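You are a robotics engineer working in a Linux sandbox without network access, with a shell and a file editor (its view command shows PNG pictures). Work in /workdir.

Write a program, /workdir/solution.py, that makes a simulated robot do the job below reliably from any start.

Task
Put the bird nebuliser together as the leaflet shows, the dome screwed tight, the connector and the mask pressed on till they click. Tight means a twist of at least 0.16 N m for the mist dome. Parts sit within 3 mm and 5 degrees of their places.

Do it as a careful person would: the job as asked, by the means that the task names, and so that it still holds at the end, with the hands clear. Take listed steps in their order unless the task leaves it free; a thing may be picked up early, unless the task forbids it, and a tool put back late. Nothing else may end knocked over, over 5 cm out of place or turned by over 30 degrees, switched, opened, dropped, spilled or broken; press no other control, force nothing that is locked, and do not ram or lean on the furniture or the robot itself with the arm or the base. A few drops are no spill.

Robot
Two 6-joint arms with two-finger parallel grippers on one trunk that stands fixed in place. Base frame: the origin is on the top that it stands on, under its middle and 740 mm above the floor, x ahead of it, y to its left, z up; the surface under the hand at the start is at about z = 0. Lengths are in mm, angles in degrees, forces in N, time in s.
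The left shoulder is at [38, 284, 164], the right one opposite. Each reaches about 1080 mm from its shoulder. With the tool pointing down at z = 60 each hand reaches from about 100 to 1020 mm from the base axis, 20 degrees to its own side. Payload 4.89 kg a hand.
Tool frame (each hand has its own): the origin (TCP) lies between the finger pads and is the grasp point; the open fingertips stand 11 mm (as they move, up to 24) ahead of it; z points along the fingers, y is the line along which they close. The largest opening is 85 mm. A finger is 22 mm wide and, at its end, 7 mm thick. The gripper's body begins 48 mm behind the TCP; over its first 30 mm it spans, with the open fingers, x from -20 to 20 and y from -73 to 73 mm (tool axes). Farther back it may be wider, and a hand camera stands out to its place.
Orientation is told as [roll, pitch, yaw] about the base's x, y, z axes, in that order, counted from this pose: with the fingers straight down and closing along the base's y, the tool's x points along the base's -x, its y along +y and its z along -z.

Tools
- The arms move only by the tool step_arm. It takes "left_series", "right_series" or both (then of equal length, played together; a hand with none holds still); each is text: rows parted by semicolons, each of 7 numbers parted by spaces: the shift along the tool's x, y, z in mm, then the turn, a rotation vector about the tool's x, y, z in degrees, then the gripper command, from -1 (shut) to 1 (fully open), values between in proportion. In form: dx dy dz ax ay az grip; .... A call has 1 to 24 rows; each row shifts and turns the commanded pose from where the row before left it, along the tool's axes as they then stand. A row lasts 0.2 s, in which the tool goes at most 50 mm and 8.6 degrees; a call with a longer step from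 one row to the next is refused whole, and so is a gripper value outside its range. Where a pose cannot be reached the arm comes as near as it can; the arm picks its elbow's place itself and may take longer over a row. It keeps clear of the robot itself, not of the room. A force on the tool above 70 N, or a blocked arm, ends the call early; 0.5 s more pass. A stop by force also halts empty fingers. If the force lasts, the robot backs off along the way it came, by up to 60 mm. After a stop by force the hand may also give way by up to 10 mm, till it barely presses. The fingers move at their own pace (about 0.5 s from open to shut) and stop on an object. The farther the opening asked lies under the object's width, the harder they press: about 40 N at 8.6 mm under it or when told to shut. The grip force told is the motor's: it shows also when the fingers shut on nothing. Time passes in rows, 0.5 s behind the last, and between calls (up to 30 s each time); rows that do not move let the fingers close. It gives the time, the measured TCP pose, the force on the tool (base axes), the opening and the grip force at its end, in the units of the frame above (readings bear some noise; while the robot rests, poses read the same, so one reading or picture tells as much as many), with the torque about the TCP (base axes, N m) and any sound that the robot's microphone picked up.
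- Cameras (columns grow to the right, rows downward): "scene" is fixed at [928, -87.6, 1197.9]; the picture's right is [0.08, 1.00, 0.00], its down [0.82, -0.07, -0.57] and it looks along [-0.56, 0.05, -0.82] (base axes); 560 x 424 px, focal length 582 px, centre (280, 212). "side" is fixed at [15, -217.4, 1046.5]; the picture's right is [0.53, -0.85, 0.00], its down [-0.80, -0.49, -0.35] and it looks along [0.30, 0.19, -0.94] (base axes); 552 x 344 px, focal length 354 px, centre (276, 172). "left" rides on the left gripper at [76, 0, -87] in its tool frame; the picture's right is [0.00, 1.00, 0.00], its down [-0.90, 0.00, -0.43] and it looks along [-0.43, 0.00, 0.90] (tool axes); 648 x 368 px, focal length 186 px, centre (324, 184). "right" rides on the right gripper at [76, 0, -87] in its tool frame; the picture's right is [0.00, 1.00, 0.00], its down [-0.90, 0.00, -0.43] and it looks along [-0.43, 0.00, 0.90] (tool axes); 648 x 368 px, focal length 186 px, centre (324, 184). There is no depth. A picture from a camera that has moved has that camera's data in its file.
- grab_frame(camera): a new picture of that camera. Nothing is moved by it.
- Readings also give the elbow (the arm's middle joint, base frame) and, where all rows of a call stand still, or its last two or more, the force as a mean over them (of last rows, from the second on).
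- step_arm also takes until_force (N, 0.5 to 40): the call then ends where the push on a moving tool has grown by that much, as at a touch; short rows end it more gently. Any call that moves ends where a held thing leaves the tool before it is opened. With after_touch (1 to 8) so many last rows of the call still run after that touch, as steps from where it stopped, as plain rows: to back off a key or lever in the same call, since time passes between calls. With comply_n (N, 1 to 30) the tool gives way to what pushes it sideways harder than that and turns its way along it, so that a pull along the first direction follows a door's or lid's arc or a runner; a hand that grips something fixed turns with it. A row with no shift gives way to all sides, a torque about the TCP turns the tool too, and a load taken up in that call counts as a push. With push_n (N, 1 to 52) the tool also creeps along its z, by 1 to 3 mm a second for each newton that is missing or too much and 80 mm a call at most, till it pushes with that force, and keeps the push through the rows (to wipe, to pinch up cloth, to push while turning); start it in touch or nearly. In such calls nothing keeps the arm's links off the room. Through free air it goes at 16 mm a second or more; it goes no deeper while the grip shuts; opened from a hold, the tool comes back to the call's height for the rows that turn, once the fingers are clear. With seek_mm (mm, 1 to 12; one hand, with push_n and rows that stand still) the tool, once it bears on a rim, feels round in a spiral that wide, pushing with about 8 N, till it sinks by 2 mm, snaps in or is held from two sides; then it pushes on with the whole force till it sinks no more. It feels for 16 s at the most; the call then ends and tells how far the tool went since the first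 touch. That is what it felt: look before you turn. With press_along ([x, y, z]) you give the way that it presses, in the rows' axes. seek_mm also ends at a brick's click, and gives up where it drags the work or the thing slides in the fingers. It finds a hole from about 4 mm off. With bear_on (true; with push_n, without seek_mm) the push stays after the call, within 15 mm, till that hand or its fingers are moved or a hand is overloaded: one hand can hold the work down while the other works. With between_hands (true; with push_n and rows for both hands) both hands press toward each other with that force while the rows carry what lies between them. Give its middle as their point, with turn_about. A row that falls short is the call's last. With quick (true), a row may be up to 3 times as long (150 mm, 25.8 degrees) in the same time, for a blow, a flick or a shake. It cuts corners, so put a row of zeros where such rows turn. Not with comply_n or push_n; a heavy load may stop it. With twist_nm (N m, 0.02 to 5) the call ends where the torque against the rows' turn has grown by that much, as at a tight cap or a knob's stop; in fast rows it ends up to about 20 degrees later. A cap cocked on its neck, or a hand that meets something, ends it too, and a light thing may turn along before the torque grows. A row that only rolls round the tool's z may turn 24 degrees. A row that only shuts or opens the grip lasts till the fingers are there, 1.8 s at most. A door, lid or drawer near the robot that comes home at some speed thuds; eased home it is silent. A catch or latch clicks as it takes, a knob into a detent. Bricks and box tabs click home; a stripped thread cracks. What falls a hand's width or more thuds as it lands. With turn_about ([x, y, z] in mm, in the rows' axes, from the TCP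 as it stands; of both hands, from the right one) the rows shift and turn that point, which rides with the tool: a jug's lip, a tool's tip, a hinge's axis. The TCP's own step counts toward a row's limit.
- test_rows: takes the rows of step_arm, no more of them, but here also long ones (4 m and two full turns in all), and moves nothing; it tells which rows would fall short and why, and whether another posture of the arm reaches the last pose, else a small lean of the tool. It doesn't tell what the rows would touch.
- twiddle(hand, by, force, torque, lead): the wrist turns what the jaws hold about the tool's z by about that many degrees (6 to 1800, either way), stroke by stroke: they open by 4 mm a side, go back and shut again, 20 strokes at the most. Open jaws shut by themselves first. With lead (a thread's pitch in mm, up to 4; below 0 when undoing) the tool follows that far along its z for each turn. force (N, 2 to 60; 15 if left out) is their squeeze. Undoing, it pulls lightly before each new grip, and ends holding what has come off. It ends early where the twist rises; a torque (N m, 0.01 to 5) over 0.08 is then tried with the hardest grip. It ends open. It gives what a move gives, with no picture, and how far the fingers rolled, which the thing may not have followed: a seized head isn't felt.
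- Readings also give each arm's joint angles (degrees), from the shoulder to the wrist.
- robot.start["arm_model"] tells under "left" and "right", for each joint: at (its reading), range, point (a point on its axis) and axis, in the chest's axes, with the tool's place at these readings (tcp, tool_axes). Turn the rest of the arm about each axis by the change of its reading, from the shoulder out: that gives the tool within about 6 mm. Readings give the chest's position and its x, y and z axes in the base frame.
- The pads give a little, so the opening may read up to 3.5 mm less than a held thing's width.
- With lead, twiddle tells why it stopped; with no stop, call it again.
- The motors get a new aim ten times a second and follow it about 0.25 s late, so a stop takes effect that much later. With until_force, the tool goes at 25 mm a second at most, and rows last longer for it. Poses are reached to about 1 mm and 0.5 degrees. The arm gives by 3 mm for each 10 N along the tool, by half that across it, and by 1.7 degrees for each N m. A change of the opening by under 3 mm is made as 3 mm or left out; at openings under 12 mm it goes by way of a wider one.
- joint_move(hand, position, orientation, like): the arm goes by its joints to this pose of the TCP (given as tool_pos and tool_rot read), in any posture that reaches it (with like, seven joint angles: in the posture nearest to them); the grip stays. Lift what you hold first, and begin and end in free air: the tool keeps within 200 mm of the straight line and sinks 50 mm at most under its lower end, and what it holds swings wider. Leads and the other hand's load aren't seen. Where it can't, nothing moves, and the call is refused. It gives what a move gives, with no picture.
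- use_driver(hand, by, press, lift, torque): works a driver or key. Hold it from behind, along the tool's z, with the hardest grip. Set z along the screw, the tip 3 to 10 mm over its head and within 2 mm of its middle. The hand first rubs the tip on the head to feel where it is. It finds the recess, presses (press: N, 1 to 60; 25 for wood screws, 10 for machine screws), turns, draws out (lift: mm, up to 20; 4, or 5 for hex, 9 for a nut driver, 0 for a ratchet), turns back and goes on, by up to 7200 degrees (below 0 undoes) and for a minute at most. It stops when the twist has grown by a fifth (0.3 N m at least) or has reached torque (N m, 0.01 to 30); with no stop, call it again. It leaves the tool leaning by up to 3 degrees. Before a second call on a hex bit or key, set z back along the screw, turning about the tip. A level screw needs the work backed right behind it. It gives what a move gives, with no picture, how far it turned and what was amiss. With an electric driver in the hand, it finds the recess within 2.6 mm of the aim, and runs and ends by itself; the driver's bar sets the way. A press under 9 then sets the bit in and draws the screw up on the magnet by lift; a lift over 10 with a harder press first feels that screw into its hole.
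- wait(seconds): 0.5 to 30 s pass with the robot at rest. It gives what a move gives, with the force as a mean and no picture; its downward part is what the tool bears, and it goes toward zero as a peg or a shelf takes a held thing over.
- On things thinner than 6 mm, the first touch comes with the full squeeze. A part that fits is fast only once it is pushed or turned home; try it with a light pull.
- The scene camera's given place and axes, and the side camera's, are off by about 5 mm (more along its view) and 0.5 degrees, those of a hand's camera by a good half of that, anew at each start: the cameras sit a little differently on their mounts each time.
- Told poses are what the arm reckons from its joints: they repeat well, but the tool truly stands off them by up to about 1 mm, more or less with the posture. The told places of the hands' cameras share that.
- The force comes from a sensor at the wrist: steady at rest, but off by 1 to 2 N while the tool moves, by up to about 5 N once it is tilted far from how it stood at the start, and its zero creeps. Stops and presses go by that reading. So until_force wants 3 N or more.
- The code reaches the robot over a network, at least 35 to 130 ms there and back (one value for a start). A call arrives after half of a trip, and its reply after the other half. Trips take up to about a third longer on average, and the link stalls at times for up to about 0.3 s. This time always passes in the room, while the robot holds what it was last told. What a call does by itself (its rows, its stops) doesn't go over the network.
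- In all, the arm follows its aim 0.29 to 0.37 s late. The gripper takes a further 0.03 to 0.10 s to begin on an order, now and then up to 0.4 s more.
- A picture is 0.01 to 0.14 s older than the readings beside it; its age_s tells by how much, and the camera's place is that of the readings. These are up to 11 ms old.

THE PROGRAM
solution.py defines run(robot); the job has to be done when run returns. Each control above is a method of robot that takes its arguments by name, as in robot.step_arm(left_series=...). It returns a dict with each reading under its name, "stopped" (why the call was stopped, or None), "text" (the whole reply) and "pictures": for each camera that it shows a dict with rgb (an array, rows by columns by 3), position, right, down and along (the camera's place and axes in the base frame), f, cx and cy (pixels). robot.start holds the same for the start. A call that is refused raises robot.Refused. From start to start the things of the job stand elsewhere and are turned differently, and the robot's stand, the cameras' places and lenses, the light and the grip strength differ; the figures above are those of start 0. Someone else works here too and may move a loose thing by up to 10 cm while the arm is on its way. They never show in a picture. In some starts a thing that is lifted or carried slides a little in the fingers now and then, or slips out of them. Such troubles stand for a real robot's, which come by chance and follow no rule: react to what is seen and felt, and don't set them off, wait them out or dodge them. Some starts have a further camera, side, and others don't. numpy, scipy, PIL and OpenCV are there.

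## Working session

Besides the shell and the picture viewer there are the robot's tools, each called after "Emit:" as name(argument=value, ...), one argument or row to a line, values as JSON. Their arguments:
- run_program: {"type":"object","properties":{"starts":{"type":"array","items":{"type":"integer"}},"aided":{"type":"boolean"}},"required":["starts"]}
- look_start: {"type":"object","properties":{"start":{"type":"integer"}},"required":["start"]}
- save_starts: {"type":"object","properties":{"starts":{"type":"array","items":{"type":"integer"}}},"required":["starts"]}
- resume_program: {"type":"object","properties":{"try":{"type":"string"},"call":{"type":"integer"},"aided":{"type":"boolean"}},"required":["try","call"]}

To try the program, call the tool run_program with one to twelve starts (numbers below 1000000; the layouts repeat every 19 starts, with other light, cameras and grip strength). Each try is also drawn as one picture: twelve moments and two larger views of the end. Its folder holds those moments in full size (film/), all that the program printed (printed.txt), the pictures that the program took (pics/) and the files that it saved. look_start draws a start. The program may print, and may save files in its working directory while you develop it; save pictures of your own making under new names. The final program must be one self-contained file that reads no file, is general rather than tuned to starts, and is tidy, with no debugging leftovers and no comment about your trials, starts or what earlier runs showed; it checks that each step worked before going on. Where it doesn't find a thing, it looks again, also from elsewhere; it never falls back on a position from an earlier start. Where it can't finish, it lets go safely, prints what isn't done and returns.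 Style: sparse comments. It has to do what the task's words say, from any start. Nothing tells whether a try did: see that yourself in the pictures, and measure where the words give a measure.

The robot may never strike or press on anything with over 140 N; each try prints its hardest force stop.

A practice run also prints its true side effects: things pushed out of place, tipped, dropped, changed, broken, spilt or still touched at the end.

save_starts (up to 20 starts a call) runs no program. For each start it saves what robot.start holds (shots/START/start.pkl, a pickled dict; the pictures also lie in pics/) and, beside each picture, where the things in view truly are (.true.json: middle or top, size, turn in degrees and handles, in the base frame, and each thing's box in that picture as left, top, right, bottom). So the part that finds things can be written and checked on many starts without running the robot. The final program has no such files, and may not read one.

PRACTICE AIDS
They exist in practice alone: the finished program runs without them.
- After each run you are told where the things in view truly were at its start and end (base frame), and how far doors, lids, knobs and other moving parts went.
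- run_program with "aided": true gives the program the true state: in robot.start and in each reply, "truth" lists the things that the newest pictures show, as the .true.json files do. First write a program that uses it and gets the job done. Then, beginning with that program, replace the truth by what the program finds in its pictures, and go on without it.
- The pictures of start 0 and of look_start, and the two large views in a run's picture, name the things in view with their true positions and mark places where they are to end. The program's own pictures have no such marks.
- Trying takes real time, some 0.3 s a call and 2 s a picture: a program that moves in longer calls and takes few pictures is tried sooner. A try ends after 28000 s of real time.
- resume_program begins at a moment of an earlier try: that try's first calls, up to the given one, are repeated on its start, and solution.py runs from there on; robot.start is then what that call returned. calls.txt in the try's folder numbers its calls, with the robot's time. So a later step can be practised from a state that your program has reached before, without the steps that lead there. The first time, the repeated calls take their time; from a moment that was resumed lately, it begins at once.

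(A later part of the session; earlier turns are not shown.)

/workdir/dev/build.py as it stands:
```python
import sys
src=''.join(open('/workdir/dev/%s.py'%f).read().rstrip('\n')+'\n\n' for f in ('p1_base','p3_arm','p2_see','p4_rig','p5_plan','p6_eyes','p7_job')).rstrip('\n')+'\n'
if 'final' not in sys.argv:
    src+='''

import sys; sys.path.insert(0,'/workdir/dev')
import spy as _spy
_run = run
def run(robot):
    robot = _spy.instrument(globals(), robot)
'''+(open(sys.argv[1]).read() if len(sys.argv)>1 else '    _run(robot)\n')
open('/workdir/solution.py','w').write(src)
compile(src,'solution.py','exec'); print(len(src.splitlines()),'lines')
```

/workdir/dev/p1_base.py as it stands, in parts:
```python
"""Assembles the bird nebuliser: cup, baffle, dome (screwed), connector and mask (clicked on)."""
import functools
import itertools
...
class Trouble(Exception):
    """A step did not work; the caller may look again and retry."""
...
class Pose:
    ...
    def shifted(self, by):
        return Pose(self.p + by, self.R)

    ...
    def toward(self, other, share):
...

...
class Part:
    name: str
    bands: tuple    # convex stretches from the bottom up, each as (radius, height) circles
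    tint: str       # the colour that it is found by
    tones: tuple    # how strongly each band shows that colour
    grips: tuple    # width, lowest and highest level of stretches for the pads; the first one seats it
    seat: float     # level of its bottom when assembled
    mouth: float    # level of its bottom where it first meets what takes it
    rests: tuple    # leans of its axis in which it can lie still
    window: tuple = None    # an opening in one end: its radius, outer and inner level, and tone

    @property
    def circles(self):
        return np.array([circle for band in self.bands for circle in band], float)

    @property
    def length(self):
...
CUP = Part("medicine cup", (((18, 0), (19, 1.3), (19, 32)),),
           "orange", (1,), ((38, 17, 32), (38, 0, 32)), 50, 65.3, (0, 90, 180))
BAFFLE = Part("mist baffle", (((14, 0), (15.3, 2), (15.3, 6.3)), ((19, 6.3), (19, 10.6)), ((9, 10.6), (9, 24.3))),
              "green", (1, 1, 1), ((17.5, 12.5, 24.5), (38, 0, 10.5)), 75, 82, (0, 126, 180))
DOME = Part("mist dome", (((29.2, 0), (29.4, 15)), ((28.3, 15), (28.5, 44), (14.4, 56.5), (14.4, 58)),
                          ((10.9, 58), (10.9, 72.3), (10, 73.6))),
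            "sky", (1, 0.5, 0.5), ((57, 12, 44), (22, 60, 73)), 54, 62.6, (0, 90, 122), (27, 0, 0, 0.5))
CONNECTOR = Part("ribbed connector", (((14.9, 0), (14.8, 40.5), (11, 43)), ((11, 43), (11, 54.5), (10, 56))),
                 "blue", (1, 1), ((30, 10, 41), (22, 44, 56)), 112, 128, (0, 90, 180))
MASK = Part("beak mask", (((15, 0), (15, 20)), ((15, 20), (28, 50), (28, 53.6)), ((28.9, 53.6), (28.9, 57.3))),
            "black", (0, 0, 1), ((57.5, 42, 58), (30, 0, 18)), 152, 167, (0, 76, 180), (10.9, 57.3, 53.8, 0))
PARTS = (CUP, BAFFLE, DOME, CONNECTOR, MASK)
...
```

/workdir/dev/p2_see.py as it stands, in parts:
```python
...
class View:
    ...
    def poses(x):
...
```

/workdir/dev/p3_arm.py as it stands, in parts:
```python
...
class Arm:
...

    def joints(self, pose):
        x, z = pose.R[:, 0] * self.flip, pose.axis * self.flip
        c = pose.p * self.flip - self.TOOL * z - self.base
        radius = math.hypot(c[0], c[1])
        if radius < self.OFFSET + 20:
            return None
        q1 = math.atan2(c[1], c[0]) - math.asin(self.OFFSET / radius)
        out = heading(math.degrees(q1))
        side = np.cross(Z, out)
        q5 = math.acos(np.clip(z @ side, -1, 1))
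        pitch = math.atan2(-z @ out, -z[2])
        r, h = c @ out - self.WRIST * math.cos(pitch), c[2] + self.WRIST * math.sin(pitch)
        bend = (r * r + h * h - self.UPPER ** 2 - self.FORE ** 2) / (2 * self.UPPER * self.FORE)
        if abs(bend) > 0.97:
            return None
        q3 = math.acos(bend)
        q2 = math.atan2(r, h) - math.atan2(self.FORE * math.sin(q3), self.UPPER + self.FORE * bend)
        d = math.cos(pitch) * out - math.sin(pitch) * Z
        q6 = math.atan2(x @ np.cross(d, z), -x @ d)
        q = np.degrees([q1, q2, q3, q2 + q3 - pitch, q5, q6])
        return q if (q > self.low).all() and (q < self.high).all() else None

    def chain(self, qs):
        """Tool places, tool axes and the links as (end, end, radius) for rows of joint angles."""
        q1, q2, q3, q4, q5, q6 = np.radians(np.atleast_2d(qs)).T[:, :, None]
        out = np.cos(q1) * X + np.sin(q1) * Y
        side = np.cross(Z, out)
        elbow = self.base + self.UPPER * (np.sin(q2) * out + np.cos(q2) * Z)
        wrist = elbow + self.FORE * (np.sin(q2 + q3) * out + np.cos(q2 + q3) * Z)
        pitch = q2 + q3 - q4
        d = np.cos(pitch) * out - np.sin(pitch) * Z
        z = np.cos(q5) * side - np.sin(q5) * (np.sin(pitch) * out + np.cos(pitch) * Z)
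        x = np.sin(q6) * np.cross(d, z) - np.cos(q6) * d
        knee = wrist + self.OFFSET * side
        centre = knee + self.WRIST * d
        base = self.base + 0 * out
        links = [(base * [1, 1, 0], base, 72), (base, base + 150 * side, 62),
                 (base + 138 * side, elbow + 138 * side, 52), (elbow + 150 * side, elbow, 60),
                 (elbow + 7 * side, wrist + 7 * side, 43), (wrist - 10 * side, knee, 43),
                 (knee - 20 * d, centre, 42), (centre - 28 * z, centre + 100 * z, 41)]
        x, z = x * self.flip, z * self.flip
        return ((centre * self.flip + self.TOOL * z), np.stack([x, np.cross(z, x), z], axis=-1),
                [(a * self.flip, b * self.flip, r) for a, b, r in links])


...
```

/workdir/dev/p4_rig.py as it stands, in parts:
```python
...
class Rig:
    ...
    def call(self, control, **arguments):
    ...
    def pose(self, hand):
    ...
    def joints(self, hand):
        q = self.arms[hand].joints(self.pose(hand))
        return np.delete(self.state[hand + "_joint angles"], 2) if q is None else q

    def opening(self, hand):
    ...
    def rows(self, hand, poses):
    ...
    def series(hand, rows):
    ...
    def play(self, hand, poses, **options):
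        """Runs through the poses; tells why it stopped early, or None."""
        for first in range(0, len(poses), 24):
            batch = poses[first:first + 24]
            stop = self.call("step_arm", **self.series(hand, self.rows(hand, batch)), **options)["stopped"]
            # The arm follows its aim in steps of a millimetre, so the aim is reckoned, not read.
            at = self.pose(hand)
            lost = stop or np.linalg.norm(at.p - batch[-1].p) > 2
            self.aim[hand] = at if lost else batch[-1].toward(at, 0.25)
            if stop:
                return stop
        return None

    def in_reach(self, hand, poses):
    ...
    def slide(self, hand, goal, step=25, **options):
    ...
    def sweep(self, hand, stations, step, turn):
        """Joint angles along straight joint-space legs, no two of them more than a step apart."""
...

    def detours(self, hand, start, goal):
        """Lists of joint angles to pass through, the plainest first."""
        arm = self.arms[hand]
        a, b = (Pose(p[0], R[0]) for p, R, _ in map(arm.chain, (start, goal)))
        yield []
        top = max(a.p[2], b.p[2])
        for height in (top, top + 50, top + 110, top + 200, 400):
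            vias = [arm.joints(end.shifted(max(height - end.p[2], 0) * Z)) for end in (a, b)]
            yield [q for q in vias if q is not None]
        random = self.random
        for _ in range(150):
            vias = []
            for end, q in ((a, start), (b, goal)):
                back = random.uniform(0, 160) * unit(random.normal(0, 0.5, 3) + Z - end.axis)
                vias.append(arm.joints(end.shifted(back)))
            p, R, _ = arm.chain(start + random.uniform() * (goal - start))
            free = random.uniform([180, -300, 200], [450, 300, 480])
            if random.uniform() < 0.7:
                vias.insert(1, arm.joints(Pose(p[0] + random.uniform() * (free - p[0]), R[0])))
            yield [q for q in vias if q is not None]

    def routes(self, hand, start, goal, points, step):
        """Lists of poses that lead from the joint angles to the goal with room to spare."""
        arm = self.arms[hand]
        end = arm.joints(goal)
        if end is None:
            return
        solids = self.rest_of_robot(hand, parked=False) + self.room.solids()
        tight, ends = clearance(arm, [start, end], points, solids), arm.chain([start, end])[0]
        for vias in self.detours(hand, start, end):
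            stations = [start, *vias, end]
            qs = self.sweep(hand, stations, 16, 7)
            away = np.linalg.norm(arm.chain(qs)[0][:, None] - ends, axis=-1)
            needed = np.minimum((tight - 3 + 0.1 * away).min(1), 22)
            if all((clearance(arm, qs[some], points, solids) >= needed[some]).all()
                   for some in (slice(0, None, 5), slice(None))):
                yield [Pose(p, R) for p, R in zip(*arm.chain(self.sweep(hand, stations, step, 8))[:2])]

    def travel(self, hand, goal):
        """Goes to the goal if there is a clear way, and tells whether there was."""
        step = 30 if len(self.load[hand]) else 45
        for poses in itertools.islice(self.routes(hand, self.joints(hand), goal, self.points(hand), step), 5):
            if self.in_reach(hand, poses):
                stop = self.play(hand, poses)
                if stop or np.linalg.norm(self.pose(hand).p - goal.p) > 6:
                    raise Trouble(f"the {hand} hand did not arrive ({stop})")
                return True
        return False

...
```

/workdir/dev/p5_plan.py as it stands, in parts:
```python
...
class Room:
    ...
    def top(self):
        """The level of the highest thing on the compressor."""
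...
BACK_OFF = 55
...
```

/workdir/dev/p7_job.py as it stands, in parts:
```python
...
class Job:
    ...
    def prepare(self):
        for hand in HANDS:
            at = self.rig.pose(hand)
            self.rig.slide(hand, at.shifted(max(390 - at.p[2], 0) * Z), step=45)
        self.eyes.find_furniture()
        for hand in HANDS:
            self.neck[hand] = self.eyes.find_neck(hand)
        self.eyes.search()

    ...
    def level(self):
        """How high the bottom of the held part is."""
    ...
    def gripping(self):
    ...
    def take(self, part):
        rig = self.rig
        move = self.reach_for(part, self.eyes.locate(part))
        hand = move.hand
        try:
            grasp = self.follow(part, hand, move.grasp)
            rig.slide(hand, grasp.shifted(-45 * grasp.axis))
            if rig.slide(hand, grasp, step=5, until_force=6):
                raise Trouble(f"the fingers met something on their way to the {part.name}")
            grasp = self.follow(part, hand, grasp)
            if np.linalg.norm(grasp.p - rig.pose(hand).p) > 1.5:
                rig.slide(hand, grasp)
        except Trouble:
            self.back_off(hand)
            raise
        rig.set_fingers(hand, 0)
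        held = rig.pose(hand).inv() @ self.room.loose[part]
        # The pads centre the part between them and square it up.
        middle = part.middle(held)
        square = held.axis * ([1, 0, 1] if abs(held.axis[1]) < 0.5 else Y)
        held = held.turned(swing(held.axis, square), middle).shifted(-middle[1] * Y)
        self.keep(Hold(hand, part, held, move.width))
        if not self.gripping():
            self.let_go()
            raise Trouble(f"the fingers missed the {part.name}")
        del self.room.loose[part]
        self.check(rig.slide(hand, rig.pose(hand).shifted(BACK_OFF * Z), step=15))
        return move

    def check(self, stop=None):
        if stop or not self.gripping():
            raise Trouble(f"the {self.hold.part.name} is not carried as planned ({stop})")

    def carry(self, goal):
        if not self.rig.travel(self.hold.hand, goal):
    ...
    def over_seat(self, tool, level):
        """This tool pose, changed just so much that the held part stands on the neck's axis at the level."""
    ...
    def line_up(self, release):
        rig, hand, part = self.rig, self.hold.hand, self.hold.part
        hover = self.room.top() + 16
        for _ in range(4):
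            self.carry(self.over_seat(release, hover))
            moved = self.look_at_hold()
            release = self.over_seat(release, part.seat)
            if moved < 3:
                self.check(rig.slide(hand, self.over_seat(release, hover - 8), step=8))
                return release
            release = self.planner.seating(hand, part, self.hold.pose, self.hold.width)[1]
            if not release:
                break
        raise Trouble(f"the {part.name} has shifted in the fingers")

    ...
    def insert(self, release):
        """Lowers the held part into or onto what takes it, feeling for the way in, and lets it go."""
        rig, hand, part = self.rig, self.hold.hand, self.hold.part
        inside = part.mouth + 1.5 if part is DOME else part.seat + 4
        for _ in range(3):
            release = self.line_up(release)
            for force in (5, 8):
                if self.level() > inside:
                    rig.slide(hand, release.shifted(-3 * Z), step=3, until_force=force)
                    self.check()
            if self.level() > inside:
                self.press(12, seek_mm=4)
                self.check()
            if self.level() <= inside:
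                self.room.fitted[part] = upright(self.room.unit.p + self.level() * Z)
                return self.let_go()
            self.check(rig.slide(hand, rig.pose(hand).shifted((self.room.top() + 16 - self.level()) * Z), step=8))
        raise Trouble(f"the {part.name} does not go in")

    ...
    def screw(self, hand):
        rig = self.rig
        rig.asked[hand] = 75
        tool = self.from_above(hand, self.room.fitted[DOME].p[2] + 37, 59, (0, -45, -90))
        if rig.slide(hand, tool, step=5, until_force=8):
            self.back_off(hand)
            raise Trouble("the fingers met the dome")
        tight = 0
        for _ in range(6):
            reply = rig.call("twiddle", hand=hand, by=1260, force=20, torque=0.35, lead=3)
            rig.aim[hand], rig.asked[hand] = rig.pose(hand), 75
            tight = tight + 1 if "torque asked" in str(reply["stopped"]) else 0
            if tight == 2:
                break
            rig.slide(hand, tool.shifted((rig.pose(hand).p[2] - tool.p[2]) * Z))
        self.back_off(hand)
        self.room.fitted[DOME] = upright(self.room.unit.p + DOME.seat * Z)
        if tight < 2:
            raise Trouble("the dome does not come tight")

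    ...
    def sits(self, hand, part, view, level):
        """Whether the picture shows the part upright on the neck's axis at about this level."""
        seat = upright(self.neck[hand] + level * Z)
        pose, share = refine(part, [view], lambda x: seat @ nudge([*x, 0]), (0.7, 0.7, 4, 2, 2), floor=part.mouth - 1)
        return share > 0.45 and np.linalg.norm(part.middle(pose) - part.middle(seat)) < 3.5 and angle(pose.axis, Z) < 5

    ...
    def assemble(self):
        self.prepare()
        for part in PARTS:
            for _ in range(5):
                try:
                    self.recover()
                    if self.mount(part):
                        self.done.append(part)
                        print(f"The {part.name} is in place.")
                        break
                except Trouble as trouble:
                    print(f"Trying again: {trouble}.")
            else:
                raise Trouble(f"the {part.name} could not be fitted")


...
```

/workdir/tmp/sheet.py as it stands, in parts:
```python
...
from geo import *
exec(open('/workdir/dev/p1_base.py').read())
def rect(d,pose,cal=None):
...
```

```bash
cd /workdir && grep -h " twid " runs/0*/log.txt | sed -E 's/\{.by.*lead.: 3\}//' | cut -c1-250 | tail -40; grep -A8 -m1 " twid " runs/023_start4/log.txt | cut -c1-420; grep -h -o "stopped in row [0-9]* ([a-z ]*): [^;]*" runs/*/log.txt | sed -E 's/stopped in row [0-9]+ \([a-z ]*\): //' | sort | uniq -c
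```

```text
#200 t379 twid r  [327.1, 60.5, 92.2] [0.0, 0.3, -36.8] F [-0.04, -0.25, 0.48] w 70.0 0.1 the twist at the wrist rose to the torque asked for {'fingers rolled': 1033.0, 'strokes': 8}
#202 t396 twid r  [327.7, 60.4, 92.7] [0.1, 0.1, 84.9] F [-0.24, -0.07, 0.16] w 70.8 0.1 the twist at the wrist rose to the torque asked for {'fingers rolled': 0.0, 'strokes': 2}
#189 t310 twid r  [327.6, -39.5, 92.5] [-0.2, 0.2, -46.4] F [-0.3, 0.48, 0.5] w 70.7 0.0 the twist at the wrist rose to the torque asked for {'fingers rolled': 1052.0, 'strokes': 8}
#191 t327 twid r  [328.1, -39.7, 93.0] [0.0, 0.2, 84.8] F [-0.05, 0.7, 0.37] w 71.0 0.1 the twist at the wrist rose to the torque asked for {'fingers rolled': 1.0, 'strokes': 2}
#194 t324 twid r  [277.6, 60.6, 92.3] [-0.2, 0.3, -38.4] F [-0.1, -0.27, 0.03] w 70.7 0.1 the twist at the wrist rose to the torque asked for {'fingers rolled': 1036.0, 'strokes': 8}
#196 t340 twid r  [278.4, 60.8, 93.5] [0.0, 0.3, 84.7] F [-0.75, -0.64, 0.37] w 70.1 0.1 the twist at the wrist rose to the torque asked for {'fingers rolled': 0.0, 'strokes': 2}
#187 t305 twid r  [327.3, 10.6, 91.5] [-0.3, -0.1, -48.3] F [-0.35, 0.13, -0.02] w 69.9 0.1 the twist at the wrist rose to the torque asked for {'fingers rolled': 1045.0, 'strokes': 8}
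#189 t322 twid r  [327.5, 10.9, 92.9] [0.1, -0.1, 83.6] F [-0.26, 0.11, -0.18] w 70.7 0.1 the twist at the wrist rose to the torque asked for {'fingers rolled': 0.0, 'strokes': 2}
#165 t289 twid r  [328.6, 59.7, 92.8] [-0.1, 0.6, -37.4] F [-0.35, -0.09, -0.66] w 69.8 0.1 the twist at the wrist rose to the torque asked for {'fingers rolled': 1039.0, 'strokes': 8}
#167 t306 twid r  [328.3, 60.7, 93.4] [0.0, 0.1, 84.7] F [-0.44, 0.17, -0.53] w 70.9 0.1 the twist at the wrist rose to the torque asked for {'fingers rolled': 0.0, 'strokes': 2}
#266 t427 twid r  [327.8, 10.3, 92.6] [-0.2, 0.0, -44.1] F [0.33, -0.07, 0.01] w 70.8 0.2 the twist at the wrist rose to the torque asked for {'fingers rolled': 1046.0, 'strokes': 8}
#268 t445 twid r  [327.9, 10.3, 93.1] [0.1, 0.0, 86.4] F [0.63, 0.32, 0.26] w 70.4 0.0 the twist at the wrist rose to the torque asked for {'fingers rolled': 0.0, 'strokes': 2}
#220 t359 twid r  [228.2, 60.0, 90.8] [-0.2, 0.0, -35.6] F [-0.7, -0.61, -0.01] w 69.6 0.1 the twist at the wrist rose to the torque asked for {'fingers rolled': 1033.0, 'strokes': 8}
#222 t376 twid r  [228.6, 60.7, 91.1] [0.0, 0.0, 82.6] F [-0.23, 0.22, 0.55] w 70.8 0.1 the twist at the wrist rose to the torque asked for {'fingers rolled': 0.0, 'strokes': 2}
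#190 t307 twid r  [327.8, 110.2, 92.5] [0.0, 0.2, -38.0] F [-0.25, -0.23, -0.56] w 70.0 0.1 the twist at the wrist rose to the torque asked for {'fingers rolled': 1037.0, 'strokes': 8}
#192 t324 twid r  [328.0, 110.0, 92.7] [0.0, 0.1, 86.3] F [-0.43, 0.14, -0.39] w 70.8 0.0 the twist at the wrist rose to the torque asked for {'fingers rolled': 0.0, 'strokes': 2}
#236 t383 twid l  [228.0, -39.8, 92.5] [0.1, 0.2, -134.5] F [-0.29, 0.12, 0.17] w 70.4 0.0 the twist at the wrist rose to the torque asked for {'fingers rolled': 1055.0, 'strokes': 8}
#238 t400 twid l  [228.0, -39.8, 93.3] [0.1, -0.2, -2.4] F [-0.13, -0.06, 0.1] w 70.0 0.0 the twist at the wrist rose to the torque asked for {'fingers rolled': 0.0, 'strokes': 2}
#166 t296 twid r  [328.4, 60.3, 93.6] [0.0, 0.4, -38.2] F [0.06, -0.45, 1.01] w 70.5 0.1 the twist at the wrist rose to the torque asked for {'fingers rolled': 1034.0, 'strokes': 8}
#168 t313 twid r  [328.3, 60.9, 94.0] [0.0, 0.0, 85.3] F [0.16, -0.44, 0.85] w 70.5 0.1 the twist at the wrist rose to the torque asked for {'fingers rolled': 0.0, 'strokes': 2}
#202 t335 twid r  [327.4, 60.2, 94.2] [0.1, -0.8, -36.8] F [0.01, 0.55, 0.15] w 70.5 0.0 the twist at the wrist rose to the torque asked for {'fingers rolled': 1031.0, 'strokes': 8}
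#204 t352 twid r  [327.5, 60.1, 95.1] [0.1, 0.1, 85.5] F [-0.34, 0.15, -0.31] w 71.2 0.1 the twist at the wrist rose to the torque asked for {'fingers rolled': 0.0, 'strokes': 2}
#193 t322 twid r  [327.7, -40.0, 95.1] [-0.1, -0.1, -44.2] F [0.4, 0.7, 0.89] w 70.0 0.0 the twist at the wrist rose to the torque asked for {'fingers rolled': 1052.0, 'strokes': 8}
#195 t339 twid r  [327.8, -40.0, 95.6] [0.1, -0.2, 88.0] F [-0.09, 0.57, -0.02] w 69.5 0.2 the twist at the wrist rose to the torque asked for {'fingers rolled': 0.0, 'strokes': 2}
#172 t269 twid r  [327.3, 10.2, 90.2] [-0.2, 0.1, -109.6] F [-0.13, 0.14, -0.16] w 69.9 0.0  {'fingers rolled': 1100.0, 'strokes': 7}
#226 t360 twid r  [227.8, 10.4, 92.4] [-0.9, -0.3, -37.5] F [-0.57, -0.13, 0.04] w 69.7 0.0 the twist at the wrist rose to the torque asked for {'fingers rolled': 1033.0, 'strokes': 8}
#228 t377 twid r  [228.2, 10.1, 92.4] [0.0, -0.3, 86.9] F [-0.42, -0.06, 0.44] w 69.7 0.0 the twist at the wrist rose to the torque asked for {'fingers rolled': 0.0, 'strokes': 2}
#184 t312 twid r  [277.4, -40.0, 92.3] [0.3, -0.5, -44.6] F [0.01, 0.38, -0.54] w 70.7 0.1 the twist at the wrist rose to the torque asked for {'hardest press of base, trunk or arm so far': '73 N', 'stops so far': 6, 'fingers rolled': 1050.0, 'stroke
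#186 t330 twid r  [277.6, -39.9, 92.7] [0.1, -0.4, 86.2] F [0.16, 0.24, -0.57] w 70.7 0.1 the twist at the wrist rose to the torque asked for {'hardest press of base, trunk or arm so far': '73 N', 'stops so far': 6, 'fingers rolled': 0.0, 'strokes': 
#189 t317 twid r  [328.0, 60.0, 91.8] [0.0, 0.3, -36.9] F [0.3, 0.02, 0.45] w 69.5 0.0 the twist at the wrist rose to the torque asked for {'fingers rolled': 1034.0, 'strokes': 8}
#191 t334 twid r  [328.2, 59.6, 92.2] [0.1, -0.1, 85.4] F [0.01, 0.28, 0.39] w 70.0 0.2 the twist at the wrist rose to the torque asked for {'fingers rolled': 0.0, 'strokes': 2}
#182 t297 twid r  [277.9, 10.4, 94.6] [0.0, 0.3, -38.6] F [-0.67, 0.16, 0.54] w 70.8 0.1 the twist at the wrist rose to the torque asked for {'fingers rolled': 1035.0, 'strokes': 8}
#184 t314 twid r  [278.0, 11.2, 95.1] [0.1, -0.2, 87.2] F [-0.31, 0.48, 0.53] w 70.5 0.1 the twist at the wrist rose to the torque asked for {'fingers rolled': 0.0, 'strokes': 2}
#172 t269 twid r {'by': 1260, 'force': 20, 'torque': 0.35, 'lead': 3} [327.3, 10.2, 90.2] [-0.2, 0.1, -109.6] F [-0.13, 0.14, -0.16] w 69.9 0.0  {'fingers rolled': 1100.0, 'strokes': 7}
#173 t271 step r  [327.8, 8.7, 90.2] [-0.3, 0.1, -132.7] F [-0.4, -0.2, 0.2] w 75.1 0.1  {'right hand out of reach, approached as far as the arm can': 'row 5 (row 5: joint 6 at its end (1 is at the shoulder); short by 2.0 mm and 6.0 degrees)'}
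#174 REFUSED step_arm row 1 steps farther than a row can; nothing moved
>>> Trying again: step_arm was refused: row 1 steps farther than a row can; nothing moved. [300s]
#176 REFUSED step_arm row 1 steps farther than a row can; nothing moved
>>> Trying again: step_arm was refused: row 1 steps farther than a row can; nothing moved. [301s]
#178 REFUSED step_arm row 1 steps farther than a row can; nothing moved
>>> Trying again: step_arm was refused: row 1 steps farther than a row can; nothing moved. [301s]
#180 REFUSED step_arm row 1 steps farther than a row can; nothing moved
     33 it sank and bears again, or is held from two sides
      6 the arm was blocked (forearm on something outside)
     15 the held thing left the tool
```

```bash
cd /workdir && for k in 2 8 13 15; do echo == $k; awk '/connector is in place/{f=1} f&&/in_hand/{g=1} g' runs/023_start$k/log.txt | grep -v "wait\|pic v" | sed -E 's/stopped in row.*one/STOP/' | cut -c1-190 | head -20; done
```

```text
== 2
    in_hand k mask moved [ 0.31  0.39 -0.2 ] turn 0.0 share 1.00 -> [328.08 -39.59 213.34] lean 0.0 dir 37 TRUE [328.0, -40.0, 214.0] tilt 0 yaw 138.0 z [184.0, 244.0] (0.1s)
#273 t449 step r  [329.3, -40.1, 238.5] [0.1, -0.2, 37.8] F [0.8, 0.2, 0.7] w 56.8 42.8  
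    level 176.0 (0.0s)
#274 t452 step r {'until_force': 5} [329.1, -40.2, 215.7] [0.1, -0.3, 37.8] F [0.7, 0.5, 1.9] w 56.8 42.8 UF 
    level 153.2 (0.0s)
#275 t453 step r  [329.0, -40.2, 215.7] [0.1, -0.3, 37.8] F [0.6, 0.47, 1.04] w 73.7 0.0  
#276 t454 step r  [329.5, -39.8, 270.8] [0.1, -0.3, 37.8] F [0.4, 0.4, 0.5] w 73.7 0.1  
#278 t456 step r  [327.8, -39.6, 255.4] [0.0, -0.1, 30.3] F [0.5, 0.7, 0.9] w 32.3 0.1  
#279 t457 step r  [327.8, -39.5, 244.8] [0.0, -0.1, 30.3] F [0.4, 0.4, 0.7] w 32.3 0.1  
#280 t459 step r {'until_force': 6} [327.8, -39.3, 235.3] [0.1, -0.1, 30.3] F [0.7, 1.5, 1.5] w 32.3 0.7 UF 
#281 t460 step r {'push_n': 14} [328.0, -38.9, 235.1] [0.1, -0.1, 30.3] F [-0.36, 0.58, 10.79] w 32.3 0.9  
#282 t461 step r {'push_n': 22} [328.3, -38.9, 234.9] [0.2, 0.0, 30.3] F [-2.61, -0.36, 20.78] w 33.2 2.6  
#283 t463 step r {'push_n': 30} [328.5, -39.1, 235.3] [-0.2, 0.1, 30.3] F [-3.68, -2.4, 28.56] w 23.1 3.8  
#284 t465 step r {'push_n': 38} [328.0, -39.1, 233.6] [-0.4, -0.1, 30.3] F [-4.0, -1.96, 35.31] w 31.2 5.9  {'heard': 'snap'}
#285 t466 step r  [327.7, -39.4, 243.9] [0.1, 0.1, 30.3] F [0.3, 0.5, 0.3] w 32.3 0.1 STOP 
#286 t467 step r  [327.6, -38.4, 288.8] [-0.4, 0.0, 30.3] F [0.5, 0.2, 0.3] w 32.3 0.0  
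#287 t468 step r  [327.6, -38.3, 288.6] [-0.4, 0.1, 30.3] F [0.41, 0.21, 0.47] w 85.1 0.1  
#289 t470 step r  [324.3, -42.3, 270.4] [0.2, -30.0, 30.0] F [0.5, 1.3, 0.0] w 85.1 0.0  
    sits k mask True off [ 0.22  0.07 -0.27] lean 0.1 share 0.98 TRUE [328.0, -40.0, 181.0] tilt 0 yaw 138.0 z [152.0, 211.0] (0.0s)
>>> The beak mask is in place. [511s]
== 8
    in_hand k mask moved [ 0.22  0.31 10.77] turn 0.1 share 0.92 -> [327.93  60.46 202.11] lean 0.1 dir -88 TRUE [329.0, 59.0, 202.0] tilt 3 yaw 119.0 z [171.0, 234.0] (0.1s)
#294 t474 step r  [328.4, 59.2, 256.9] [0.1, -0.1, 43.8] F [0.1, -0.1, -0.2] w 56.0 38.2  
    in_hand k mask moved [0.04 0.06 0.02] turn 0.0 share 0.94 -> [328.61  59.72 212.79] lean 0.1 dir -55 TRUE [330.0, 58.0, 213.0] tilt 3 yaw 119.0 z [182.0, 245.0] (0.0s)
#297 t477 step r  [328.7, 59.4, 248.6] [0.1, -0.1, 43.8] F [-0.1, 0.3, 0.6] w 56.0 37.9  
    level 175.9 (0.0s)
#298 t478 step r {'until_force': 5} [328.8, 59.8, 241.8] [0.1, -0.1, 44.3] F [-0.1, -0.1, 1.4] w 56.0 38.1 UF 
    level 169.1 (0.0s)
#299 t480 step r {'until_force': 8} [328.7, 60.0, 241.6] [0.1, -0.1, 44.3] F [-0.3, 0.0, 1.5] w 56.0 38.0 UF 
    level 168.9 (0.0s)
#300 t485 step r {'push_n': 12, 'seek_mm': 4} [327.9, 61.7, 226.9] [1.3, 0.5, 44.1] F [-0.49, -0.33, 7.36] w 56.0 37.9 STOP {'the right tool went since the first touch': [-0.7, 1.7, -14.6]}
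    level 154.3 (0.0s)
#301 t486 step r  [328.0, 61.8, 226.0] [1.2, 0.5, 44.1] F [0.05, 0.03, 0.93] w 74.0 0.1  
#302 t488 step r  [329.0, 61.6, 280.3] [1.2, 0.5, 44.1] F [-0.2, 0.2, 0.1] w 74.0 0.0  
#304 t489 step r  [327.9, 60.6, 255.8] [0.1, -0.2, 60.1] F [0.2, 0.5, 0.6] w 32.0 0.1  
#305 t490 step r  [329.0, 60.0, 244.5] [0.1, -0.2, 60.0] F [-0.2, -0.6, 0.9] w 32.0 0.0  
#306 t492 step r {'until_force': 6} [328.8, 59.6, 235.2] [0.1, -0.2, 60.0] F [-0.1, 0.3, 1.4] w 32.0 0.1 UF 
#307 t494 step r {'push_n': 14} [329.1, 60.0, 235.0] [0.0, -0.1, 60.0] F [-0.92, -0.61, 11.66] w 32.5 0.0  
#308 t495 step r {'push_n': 22} [329.0, 59.9, 234.8] [0.0, -0.3, 60.0] F [-1.0, -0.68, 19.68] w 32.8 2.3  
#309 t497 step r {'push_n': 30} [329.1, 60.4, 234.9] [0.0, -0.1, 60.0] F [-1.91, -2.06, 28.17] w 31.2 11.2  
#310 t498 step r {'push_n': 38} [328.9, 60.4, 233.9] [0.0, 0.0, 60.0] F [-3.7, -4.93, 34.77] w 30.8 10.5  {'heard': 'snap'}
== 13
    in_hand k mask moved [ 0.17  0.78 -5.84] turn 0.2 share 1.00 -> [227.71 -40.21 218.04] lean 0.5 dir 53 TRUE [229.0, -40.0, 218.0] tilt 0 yaw -179.0 z [189.0, 248.0] (0.1s)
#325 t520 step r  [228.8, -40.9, 240.0] [-0.1, -0.2, 46.3] F [-0.1, 0.7, 1.0] w 55.6 40.0  
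    in_hand k mask moved [ 0.05  0.02 -0.03] turn 0.0 share 1.00 -> [228.61 -40.86 212.83] lean 0.2 dir 121 TRUE [229.0, -41.0, 213.0] tilt 0 yaw -179.0 z [183.0, 243.0] (0.1s)
#328 t522 step r  [228.9, -40.7, 232.5] [-0.1, -0.2, 46.3] F [-0.3, 0.6, 0.9] w 55.6 40.0  
    level 176.4 (0.0s)
#329 t524 step r {'until_force': 5} [228.1, -40.4, 222.2] [-0.1, -0.2, 46.3] F [-0.5, 0.8, 0.5] w 55.6 40.5 UF 
    level 166.1 (0.0s)
#330 t526 step r {'until_force': 8} [228.4, -40.3, 210.0] [0.3, -0.3, 46.2] F [-0.6, 1.3, 1.6] w 55.6 40.1 UF 
    level 153.9 (0.0s)
#331 t527 step r  [228.9, -41.1, 210.0] [-0.2, -0.2, 46.3] F [-0.27, 0.77, 1.08] w 73.6 0.0  
#332 t528 step r  [228.6, -41.2, 264.7] [-0.1, -0.2, 46.2] F [0.0, 1.0, 1.1] w 73.6 0.1  
#334 t530 step r  [228.4, -40.1, 256.4] [0.1, 0.3, 60.0] F [0.3, 1.0, 1.9] w 32.0 0.1  
#335 t530 step r  [228.3, -40.0, 245.2] [-0.1, 0.0, 59.9] F [-0.1, 0.8, 1.2] w 32.0 0.1  
#336 t533 step r {'until_force': 6} [228.3, -39.8, 235.3] [-0.1, -0.1, 59.9] F [-0.3, 0.4, 2.4] w 32.0 0.4 UF 
#337 t534 step r {'push_n': 14} [228.5, -39.6, 234.9] [0.2, -0.2, 60.0] F [-1.33, 0.69, 11.16] w 32.5 1.5  
#338 t535 step r {'push_n': 22} [228.4, -39.3, 234.6] [0.2, -0.2, 60.0] F [-1.64, 0.94, 19.84] w 32.5 1.6  
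#339 t536 step r {'push_n': 30} [228.6, -39.2, 234.3] [0.2, -0.2, 60.0] F [-2.7, 0.31, 27.55] w 33.2 4.0  
#340 t538 step r {'push_n': 38} [227.5, -39.0, 233.4] [0.1, -0.1, 60.0] F [-5.23, -0.67, 35.02] w 31.6 9.3  {'heard': 'snap'}
#341 t539 step r  [228.4, -39.9, 238.8] [-0.2, 0.3, 60.0] F [-0.4, 1.0, 0.6] w 32.5 0.0 STOP 
#342 t540 step r  [227.4, -39.7, 287.8] [0.2, 0.0, 60.0] F [0.0, 0.8, 1.0] w 32.5 0.0  
== 15
    in_hand k mask moved [-0.   -0.45 -0.31] turn -0.7 share 1.00 -> [327.05  60.33 213.58] lean 1.0 dir 161 TRUE [327.0, 60.0, 214.0] tilt 0 yaw 58.0 z [184.0, 244.0] (0.1s)
#305 t492 step l  [328.7, 60.6, 238.5] [-0.3, 0.5, -30.9] F [-0.2, -0.4, -0.8] w 57.7 37.6  
    level 176.6 (0.0s)
#306 t495 step l {'until_force': 5} [329.0, 60.3, 215.2] [0.1, 0.4, -30.9] F [0.2, -0.5, 0.1] w 57.7 37.7 UF 
    level 153.3 (0.0s)
#307 t496 step l  [328.0, 60.6, 215.2] [0.1, 0.5, -30.9] F [0.25, -0.65, -1.01] w 74.4 0.0  
#308 t497 step l  [328.0, 60.7, 270.1] [0.1, 0.4, -30.9] F [-0.5, -0.3, -1.8] w 74.4 0.0  
#310 t498 step l  [328.2, 60.4, 256.8] [0.1, 0.5, -29.9] F [0.0, -0.6, -0.8] w 32.0 0.1  
#311 t499 step l  [327.8, 59.8, 244.8] [0.2, 0.0, -29.9] F [-0.1, -0.8, -0.3] w 32.0 0.1  
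#312 t502 step l {'until_force': 6} [328.1, 60.2, 235.2] [-0.2, 0.0, -29.9] F [0.1, -0.6, 0.9] w 32.0 0.1 UF 
#313 t503 step l {'push_n': 14} [328.5, 60.1, 234.9] [-0.2, 0.0, -29.9] F [-0.72, 0.08, 11.42] w 32.5 1.4  
#314 t504 step l {'push_n': 22} [328.5, 59.8, 234.7] [-0.2, 0.0, -29.9] F [-1.88, 0.83, 20.11] w 32.8 3.4  
#315 t506 step l {'push_n': 30} [328.3, 60.1, 233.9] [0.1, 0.0, -29.9] F [-3.17, 1.84, 27.41] w 31.2 11.1  {'heard': 'snap'}
#316 t507 step l  [327.9, 59.8, 247.0] [0.1, 0.1, -29.9] F [0.0, -0.3, -1.0] w 32.5 0.1 STOP 
#317 t509 step l  [327.8, 59.8, 288.9] [0.1, 0.2, -29.9] F [0.0, -0.8, -1.0] w 32.5 0.0  
#318 t510 step l  [327.8, 59.8, 288.8] [0.1, 0.2, -29.9] F [0.01, -0.71, -1.06] w 85.3 0.0  
#320 t512 step l  [324.2, 62.1, 271.2] [0.1, -30.0, -30.2] F [0.5, -0.7, -0.2] w 85.3 0.1  
    sits k mask True off [0.32 0.03 0.32] lean 0.2 share 1.00 TRUE [328.0, 60.0, 181.0] tilt 0 yaw 58.0 z [152.0, 211.0] (0.0s)
>>> The beak mask is in place. [561s]
#324 t517 step l  [400.1, 520.6, 379.0] [-0.1, 0.0, 0.2] F [0.2, -0.9, -0.9] w 85.3 0.1  
```

```bash
cd /workdir && cp -r dev tmp/dev_023 && python3 - <<'E'
import re
def sub(f,a,b,n=1):
    s=open('dev/'+f).read(); assert s.count(a)>=1,(f,a); 
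    if n==1: assert s.count(a)==1,(f,a,s.count(a))
    open('dev/'+f,'w').write(s.replace(a,b))
# parts: rest level
sub('p1_base.py','''    seat: float     # level of its bottom when assembled
    mouth: float    # level of its bottom where it first meets what takes it
''','''    seat: float     # level of its bottom when assembled,
    start: float    # when it is set in but not yet fastened,
    mouth: float    # and where it first meets what takes it
''')
sub('p1_base.py','50, 65.3, (0, 90, 180))','50, 50, 65.3, (0, 90, 180))')
sub('p1_base.py','75, 82, (0, 126, 180))','75, 75, 82, (0, 126, 180))')
sub('p1_base.py','54, 62.6, (0, 90, 122)','54, 62.6, 65.6, (0, 90, 122)')
sub('p1_base.py','112, 128, (0, 90, 180))','112, 120, 128, (0, 90, 180))')
sub('p1_base.py','152, 167, (0, 76, 180)','152, 153.5, 167, (0, 76, 180)')
# arm
sub('p3_arm.py','''    def joints(self, pose):
''','''    def joints(self, pose, limited=True):
''')
sub('p3_arm.py','''        if radius < self.OFFSET + 20:
            return None
        q1 = math.atan2(c[1], c[0]) - math.asin(self.OFFSET / radius)
''','''        q1 = math.atan2(c[1], c[0]) - math.asin(self.OFFSET / max(radius, self.OFFSET))
''')
sub('p3_arm.py','''        if abs(bend) > 0.97:
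            return None
        q3 = math.acos(bend)
''','''        q3 = math.acos(np.clip(bend, -1, 1))
''')
sub('p3_arm.py','''        return q if (q > self.low).all() and (q < self.high).all() else None
''','''        reaches = radius > self.OFFSET + 20 and abs(bend) < 0.97 and (q > self.low).all() and (q < self.high).all()
        return q if reaches or not limited else None
''')
sub('p3_arm.py','''        wrist = elbow + self.FORE * (np.sin(q2 + q3) * out + np.cos(q2 + q3) * Z)
''','''        fore = np.sin(q2 + q3) * out + np.cos(q2 + q3) * Z
        wrist = elbow + self.FORE * fore
''')
sub('p3_arm.py','''(centre - 28 * z, centre + 100 * z, 41)]''','''(centre - 28 * z, centre + 100 * z, 41),
                 (wrist, wrist + 55 * fore, 45)]''')
# rig
sub('p4_rig.py','''        q = self.arms[hand].joints(self.pose(hand))
        return np.delete(self.state[hand + "_joint angles"], 2) if q is None else q
''','''        return self.arms[hand].joints(self.pose(hand), limited=False)
''')
sub('p4_rig.py','''        """Runs through the poses; tells why it stopped early, or None."""
        for first in range(0, len(poses), 24):
            batch = poses[first:first + 24]
            stop = self.call("step_arm", **self.series(hand, self.rows(hand, batch)), **options)["stopped"]
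            # The arm follows its aim in steps of a millimetre, so the aim is reckoned, not read.
            at = self.pose(hand)
            lost = stop or np.linalg.norm(at.p - batch[-1].p) > 2
            self.aim[hand] = at if lost else batch[-1].toward(at, 0.25)
            if stop:
                return stop
        return None
''','''        """Runs through the poses, and tells whether a touch that was felt for ended it."""
        for first in range(0, len(poses), 24):
            batch = poses[first:first + 24]
            reply = self.call("step_arm", **self.series(hand, self.rows(hand, batch)), **options)
            stop = reply["stopped"] or next((key for key in reply if "out of reach" in key), None)
            # The arm follows its aim in steps of a millimetre, so the aim is reckoned, not read.
            at = self.pose(hand)
            lost = stop or np.linalg.norm(at.p - batch[-1].p) > 2
            self.aim[hand] = at if lost else batch[-1].toward(at, 0.25)
            if stop and ("was asked" in stop or "seek_mm" in options and "blocked" not in stop):
                return True
            if stop:
                raise Trouble(stop.partition(";")[0])
        return False
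''')
sub('p4_rig.py','''    def detours(self''','''    def path(self, hand, stations, step):
        return [Pose(p, R) for p, R in zip(*self.arms[hand].chain(self.sweep(hand, stations, step, 8))[:2])]

    def detours(self''')
sub('p4_rig.py','''                yield [Pose(p, R) for p, R in zip(*arm.chain(self.sweep(hand, stations, step, 8))[:2])]''','''                yield self.path(hand, stations, step)''')
sub('p4_rig.py','''                stop = self.play(hand, poses)
                if stop or np.linalg.norm(self.pose(hand).p - goal.p) > 6:
                    raise Trouble(f"the {hand} hand did not arrive ({stop})")
''','''                self.play(hand, poses)
                if np.linalg.norm(self.pose(hand).p - goal.p) > 6:
                    raise Trouble(f"the {hand} hand did not arrive")
''')
# job
sub('p7_job.py','''        self.check(rig.slide(hand, rig.pose(hand).shifted(BACK_OFF * Z), step=15))
        return move

    def check(self, stop=None):
        if stop or not self.gripping():
            raise Trouble(f"the {self.hold.part.name} is not carried as planned ({stop})")
''','''        rig.slide(hand, rig.pose(hand).shifted(BACK_OFF * Z), step=15)
        self.check()
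        return move

    def check(self):
        if not self.gripping():
            raise Trouble(f"the {self.hold.part.name} has left its grip")
''')
sub('p7_job.py','''        at = self.rig.pose(hand)
        for _ in range(2):
            if not self.rig.slide(hand, at.shifted(-BACK_OFF * at.axis), step=12):
                break
''','''        at = self.rig.pose(hand)
        for _ in range(2):
            with contextlib.suppress(Trouble):
                return self.rig.slide(hand, at.shifted(-BACK_OFF * at.axis), step=12)
''')
sub('p1_base.py','import functools','import contextlib\nimport functools')
sub('p7_job.py','''                self.check(rig.slide(hand, self.over_seat(release, hover - 8), step=8))
''','''                rig.slide(hand, self.over_seat(release, hover - 8), step=8)
''')
sub('p7_job.py','''        inside = part.mouth + 1.5 if part is DOME else part.seat + 4
''','''        inside = (part.start + part.mouth) / 2
''')
sub('p7_job.py','''                if self.level() > inside:
                    rig.slide(hand, release''','''                if self.level() > part.start + 1.5:
                    rig.slide(hand, release''')
sub('p7_job.py','''            self.check(rig.slide(hand, rig.pose(hand).shifted((self.room.top() + 16 - self.level()) * Z), step=8))
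''','''            rig.slide(hand, rig.pose(hand).shifted((self.room.top() + 16 - self.level()) * Z), step=8)
''')
sub('p7_job.py','59, (0, -45, -90))','59, range(0, -201, -50))')
sub('p7_job.py','by=1260','by=1440')
sub('p7_job.py','''            rig.slide(hand, tool.shifted((rig.pose(hand).p[2] - tool.p[2]) * Z))
''','''            wound_back = tool.shifted((rig.pose(hand).p[2] - tool.p[2]) * Z)
            rig.play(hand, rig.path(hand, [rig.joints(hand), rig.arms[hand].joints(wound_back, limited=False)], 20))
''')
sub('p7_job.py','for _ in range(5):\n                try:','for _ in range(10):\n                try:')
sub('p7_job.py','floor=part.mouth - 1)','floor=part.mouth - 1 if part is not DOME else 61)')
E
python3 dev/build.py final
```

```text
1471 lines
```

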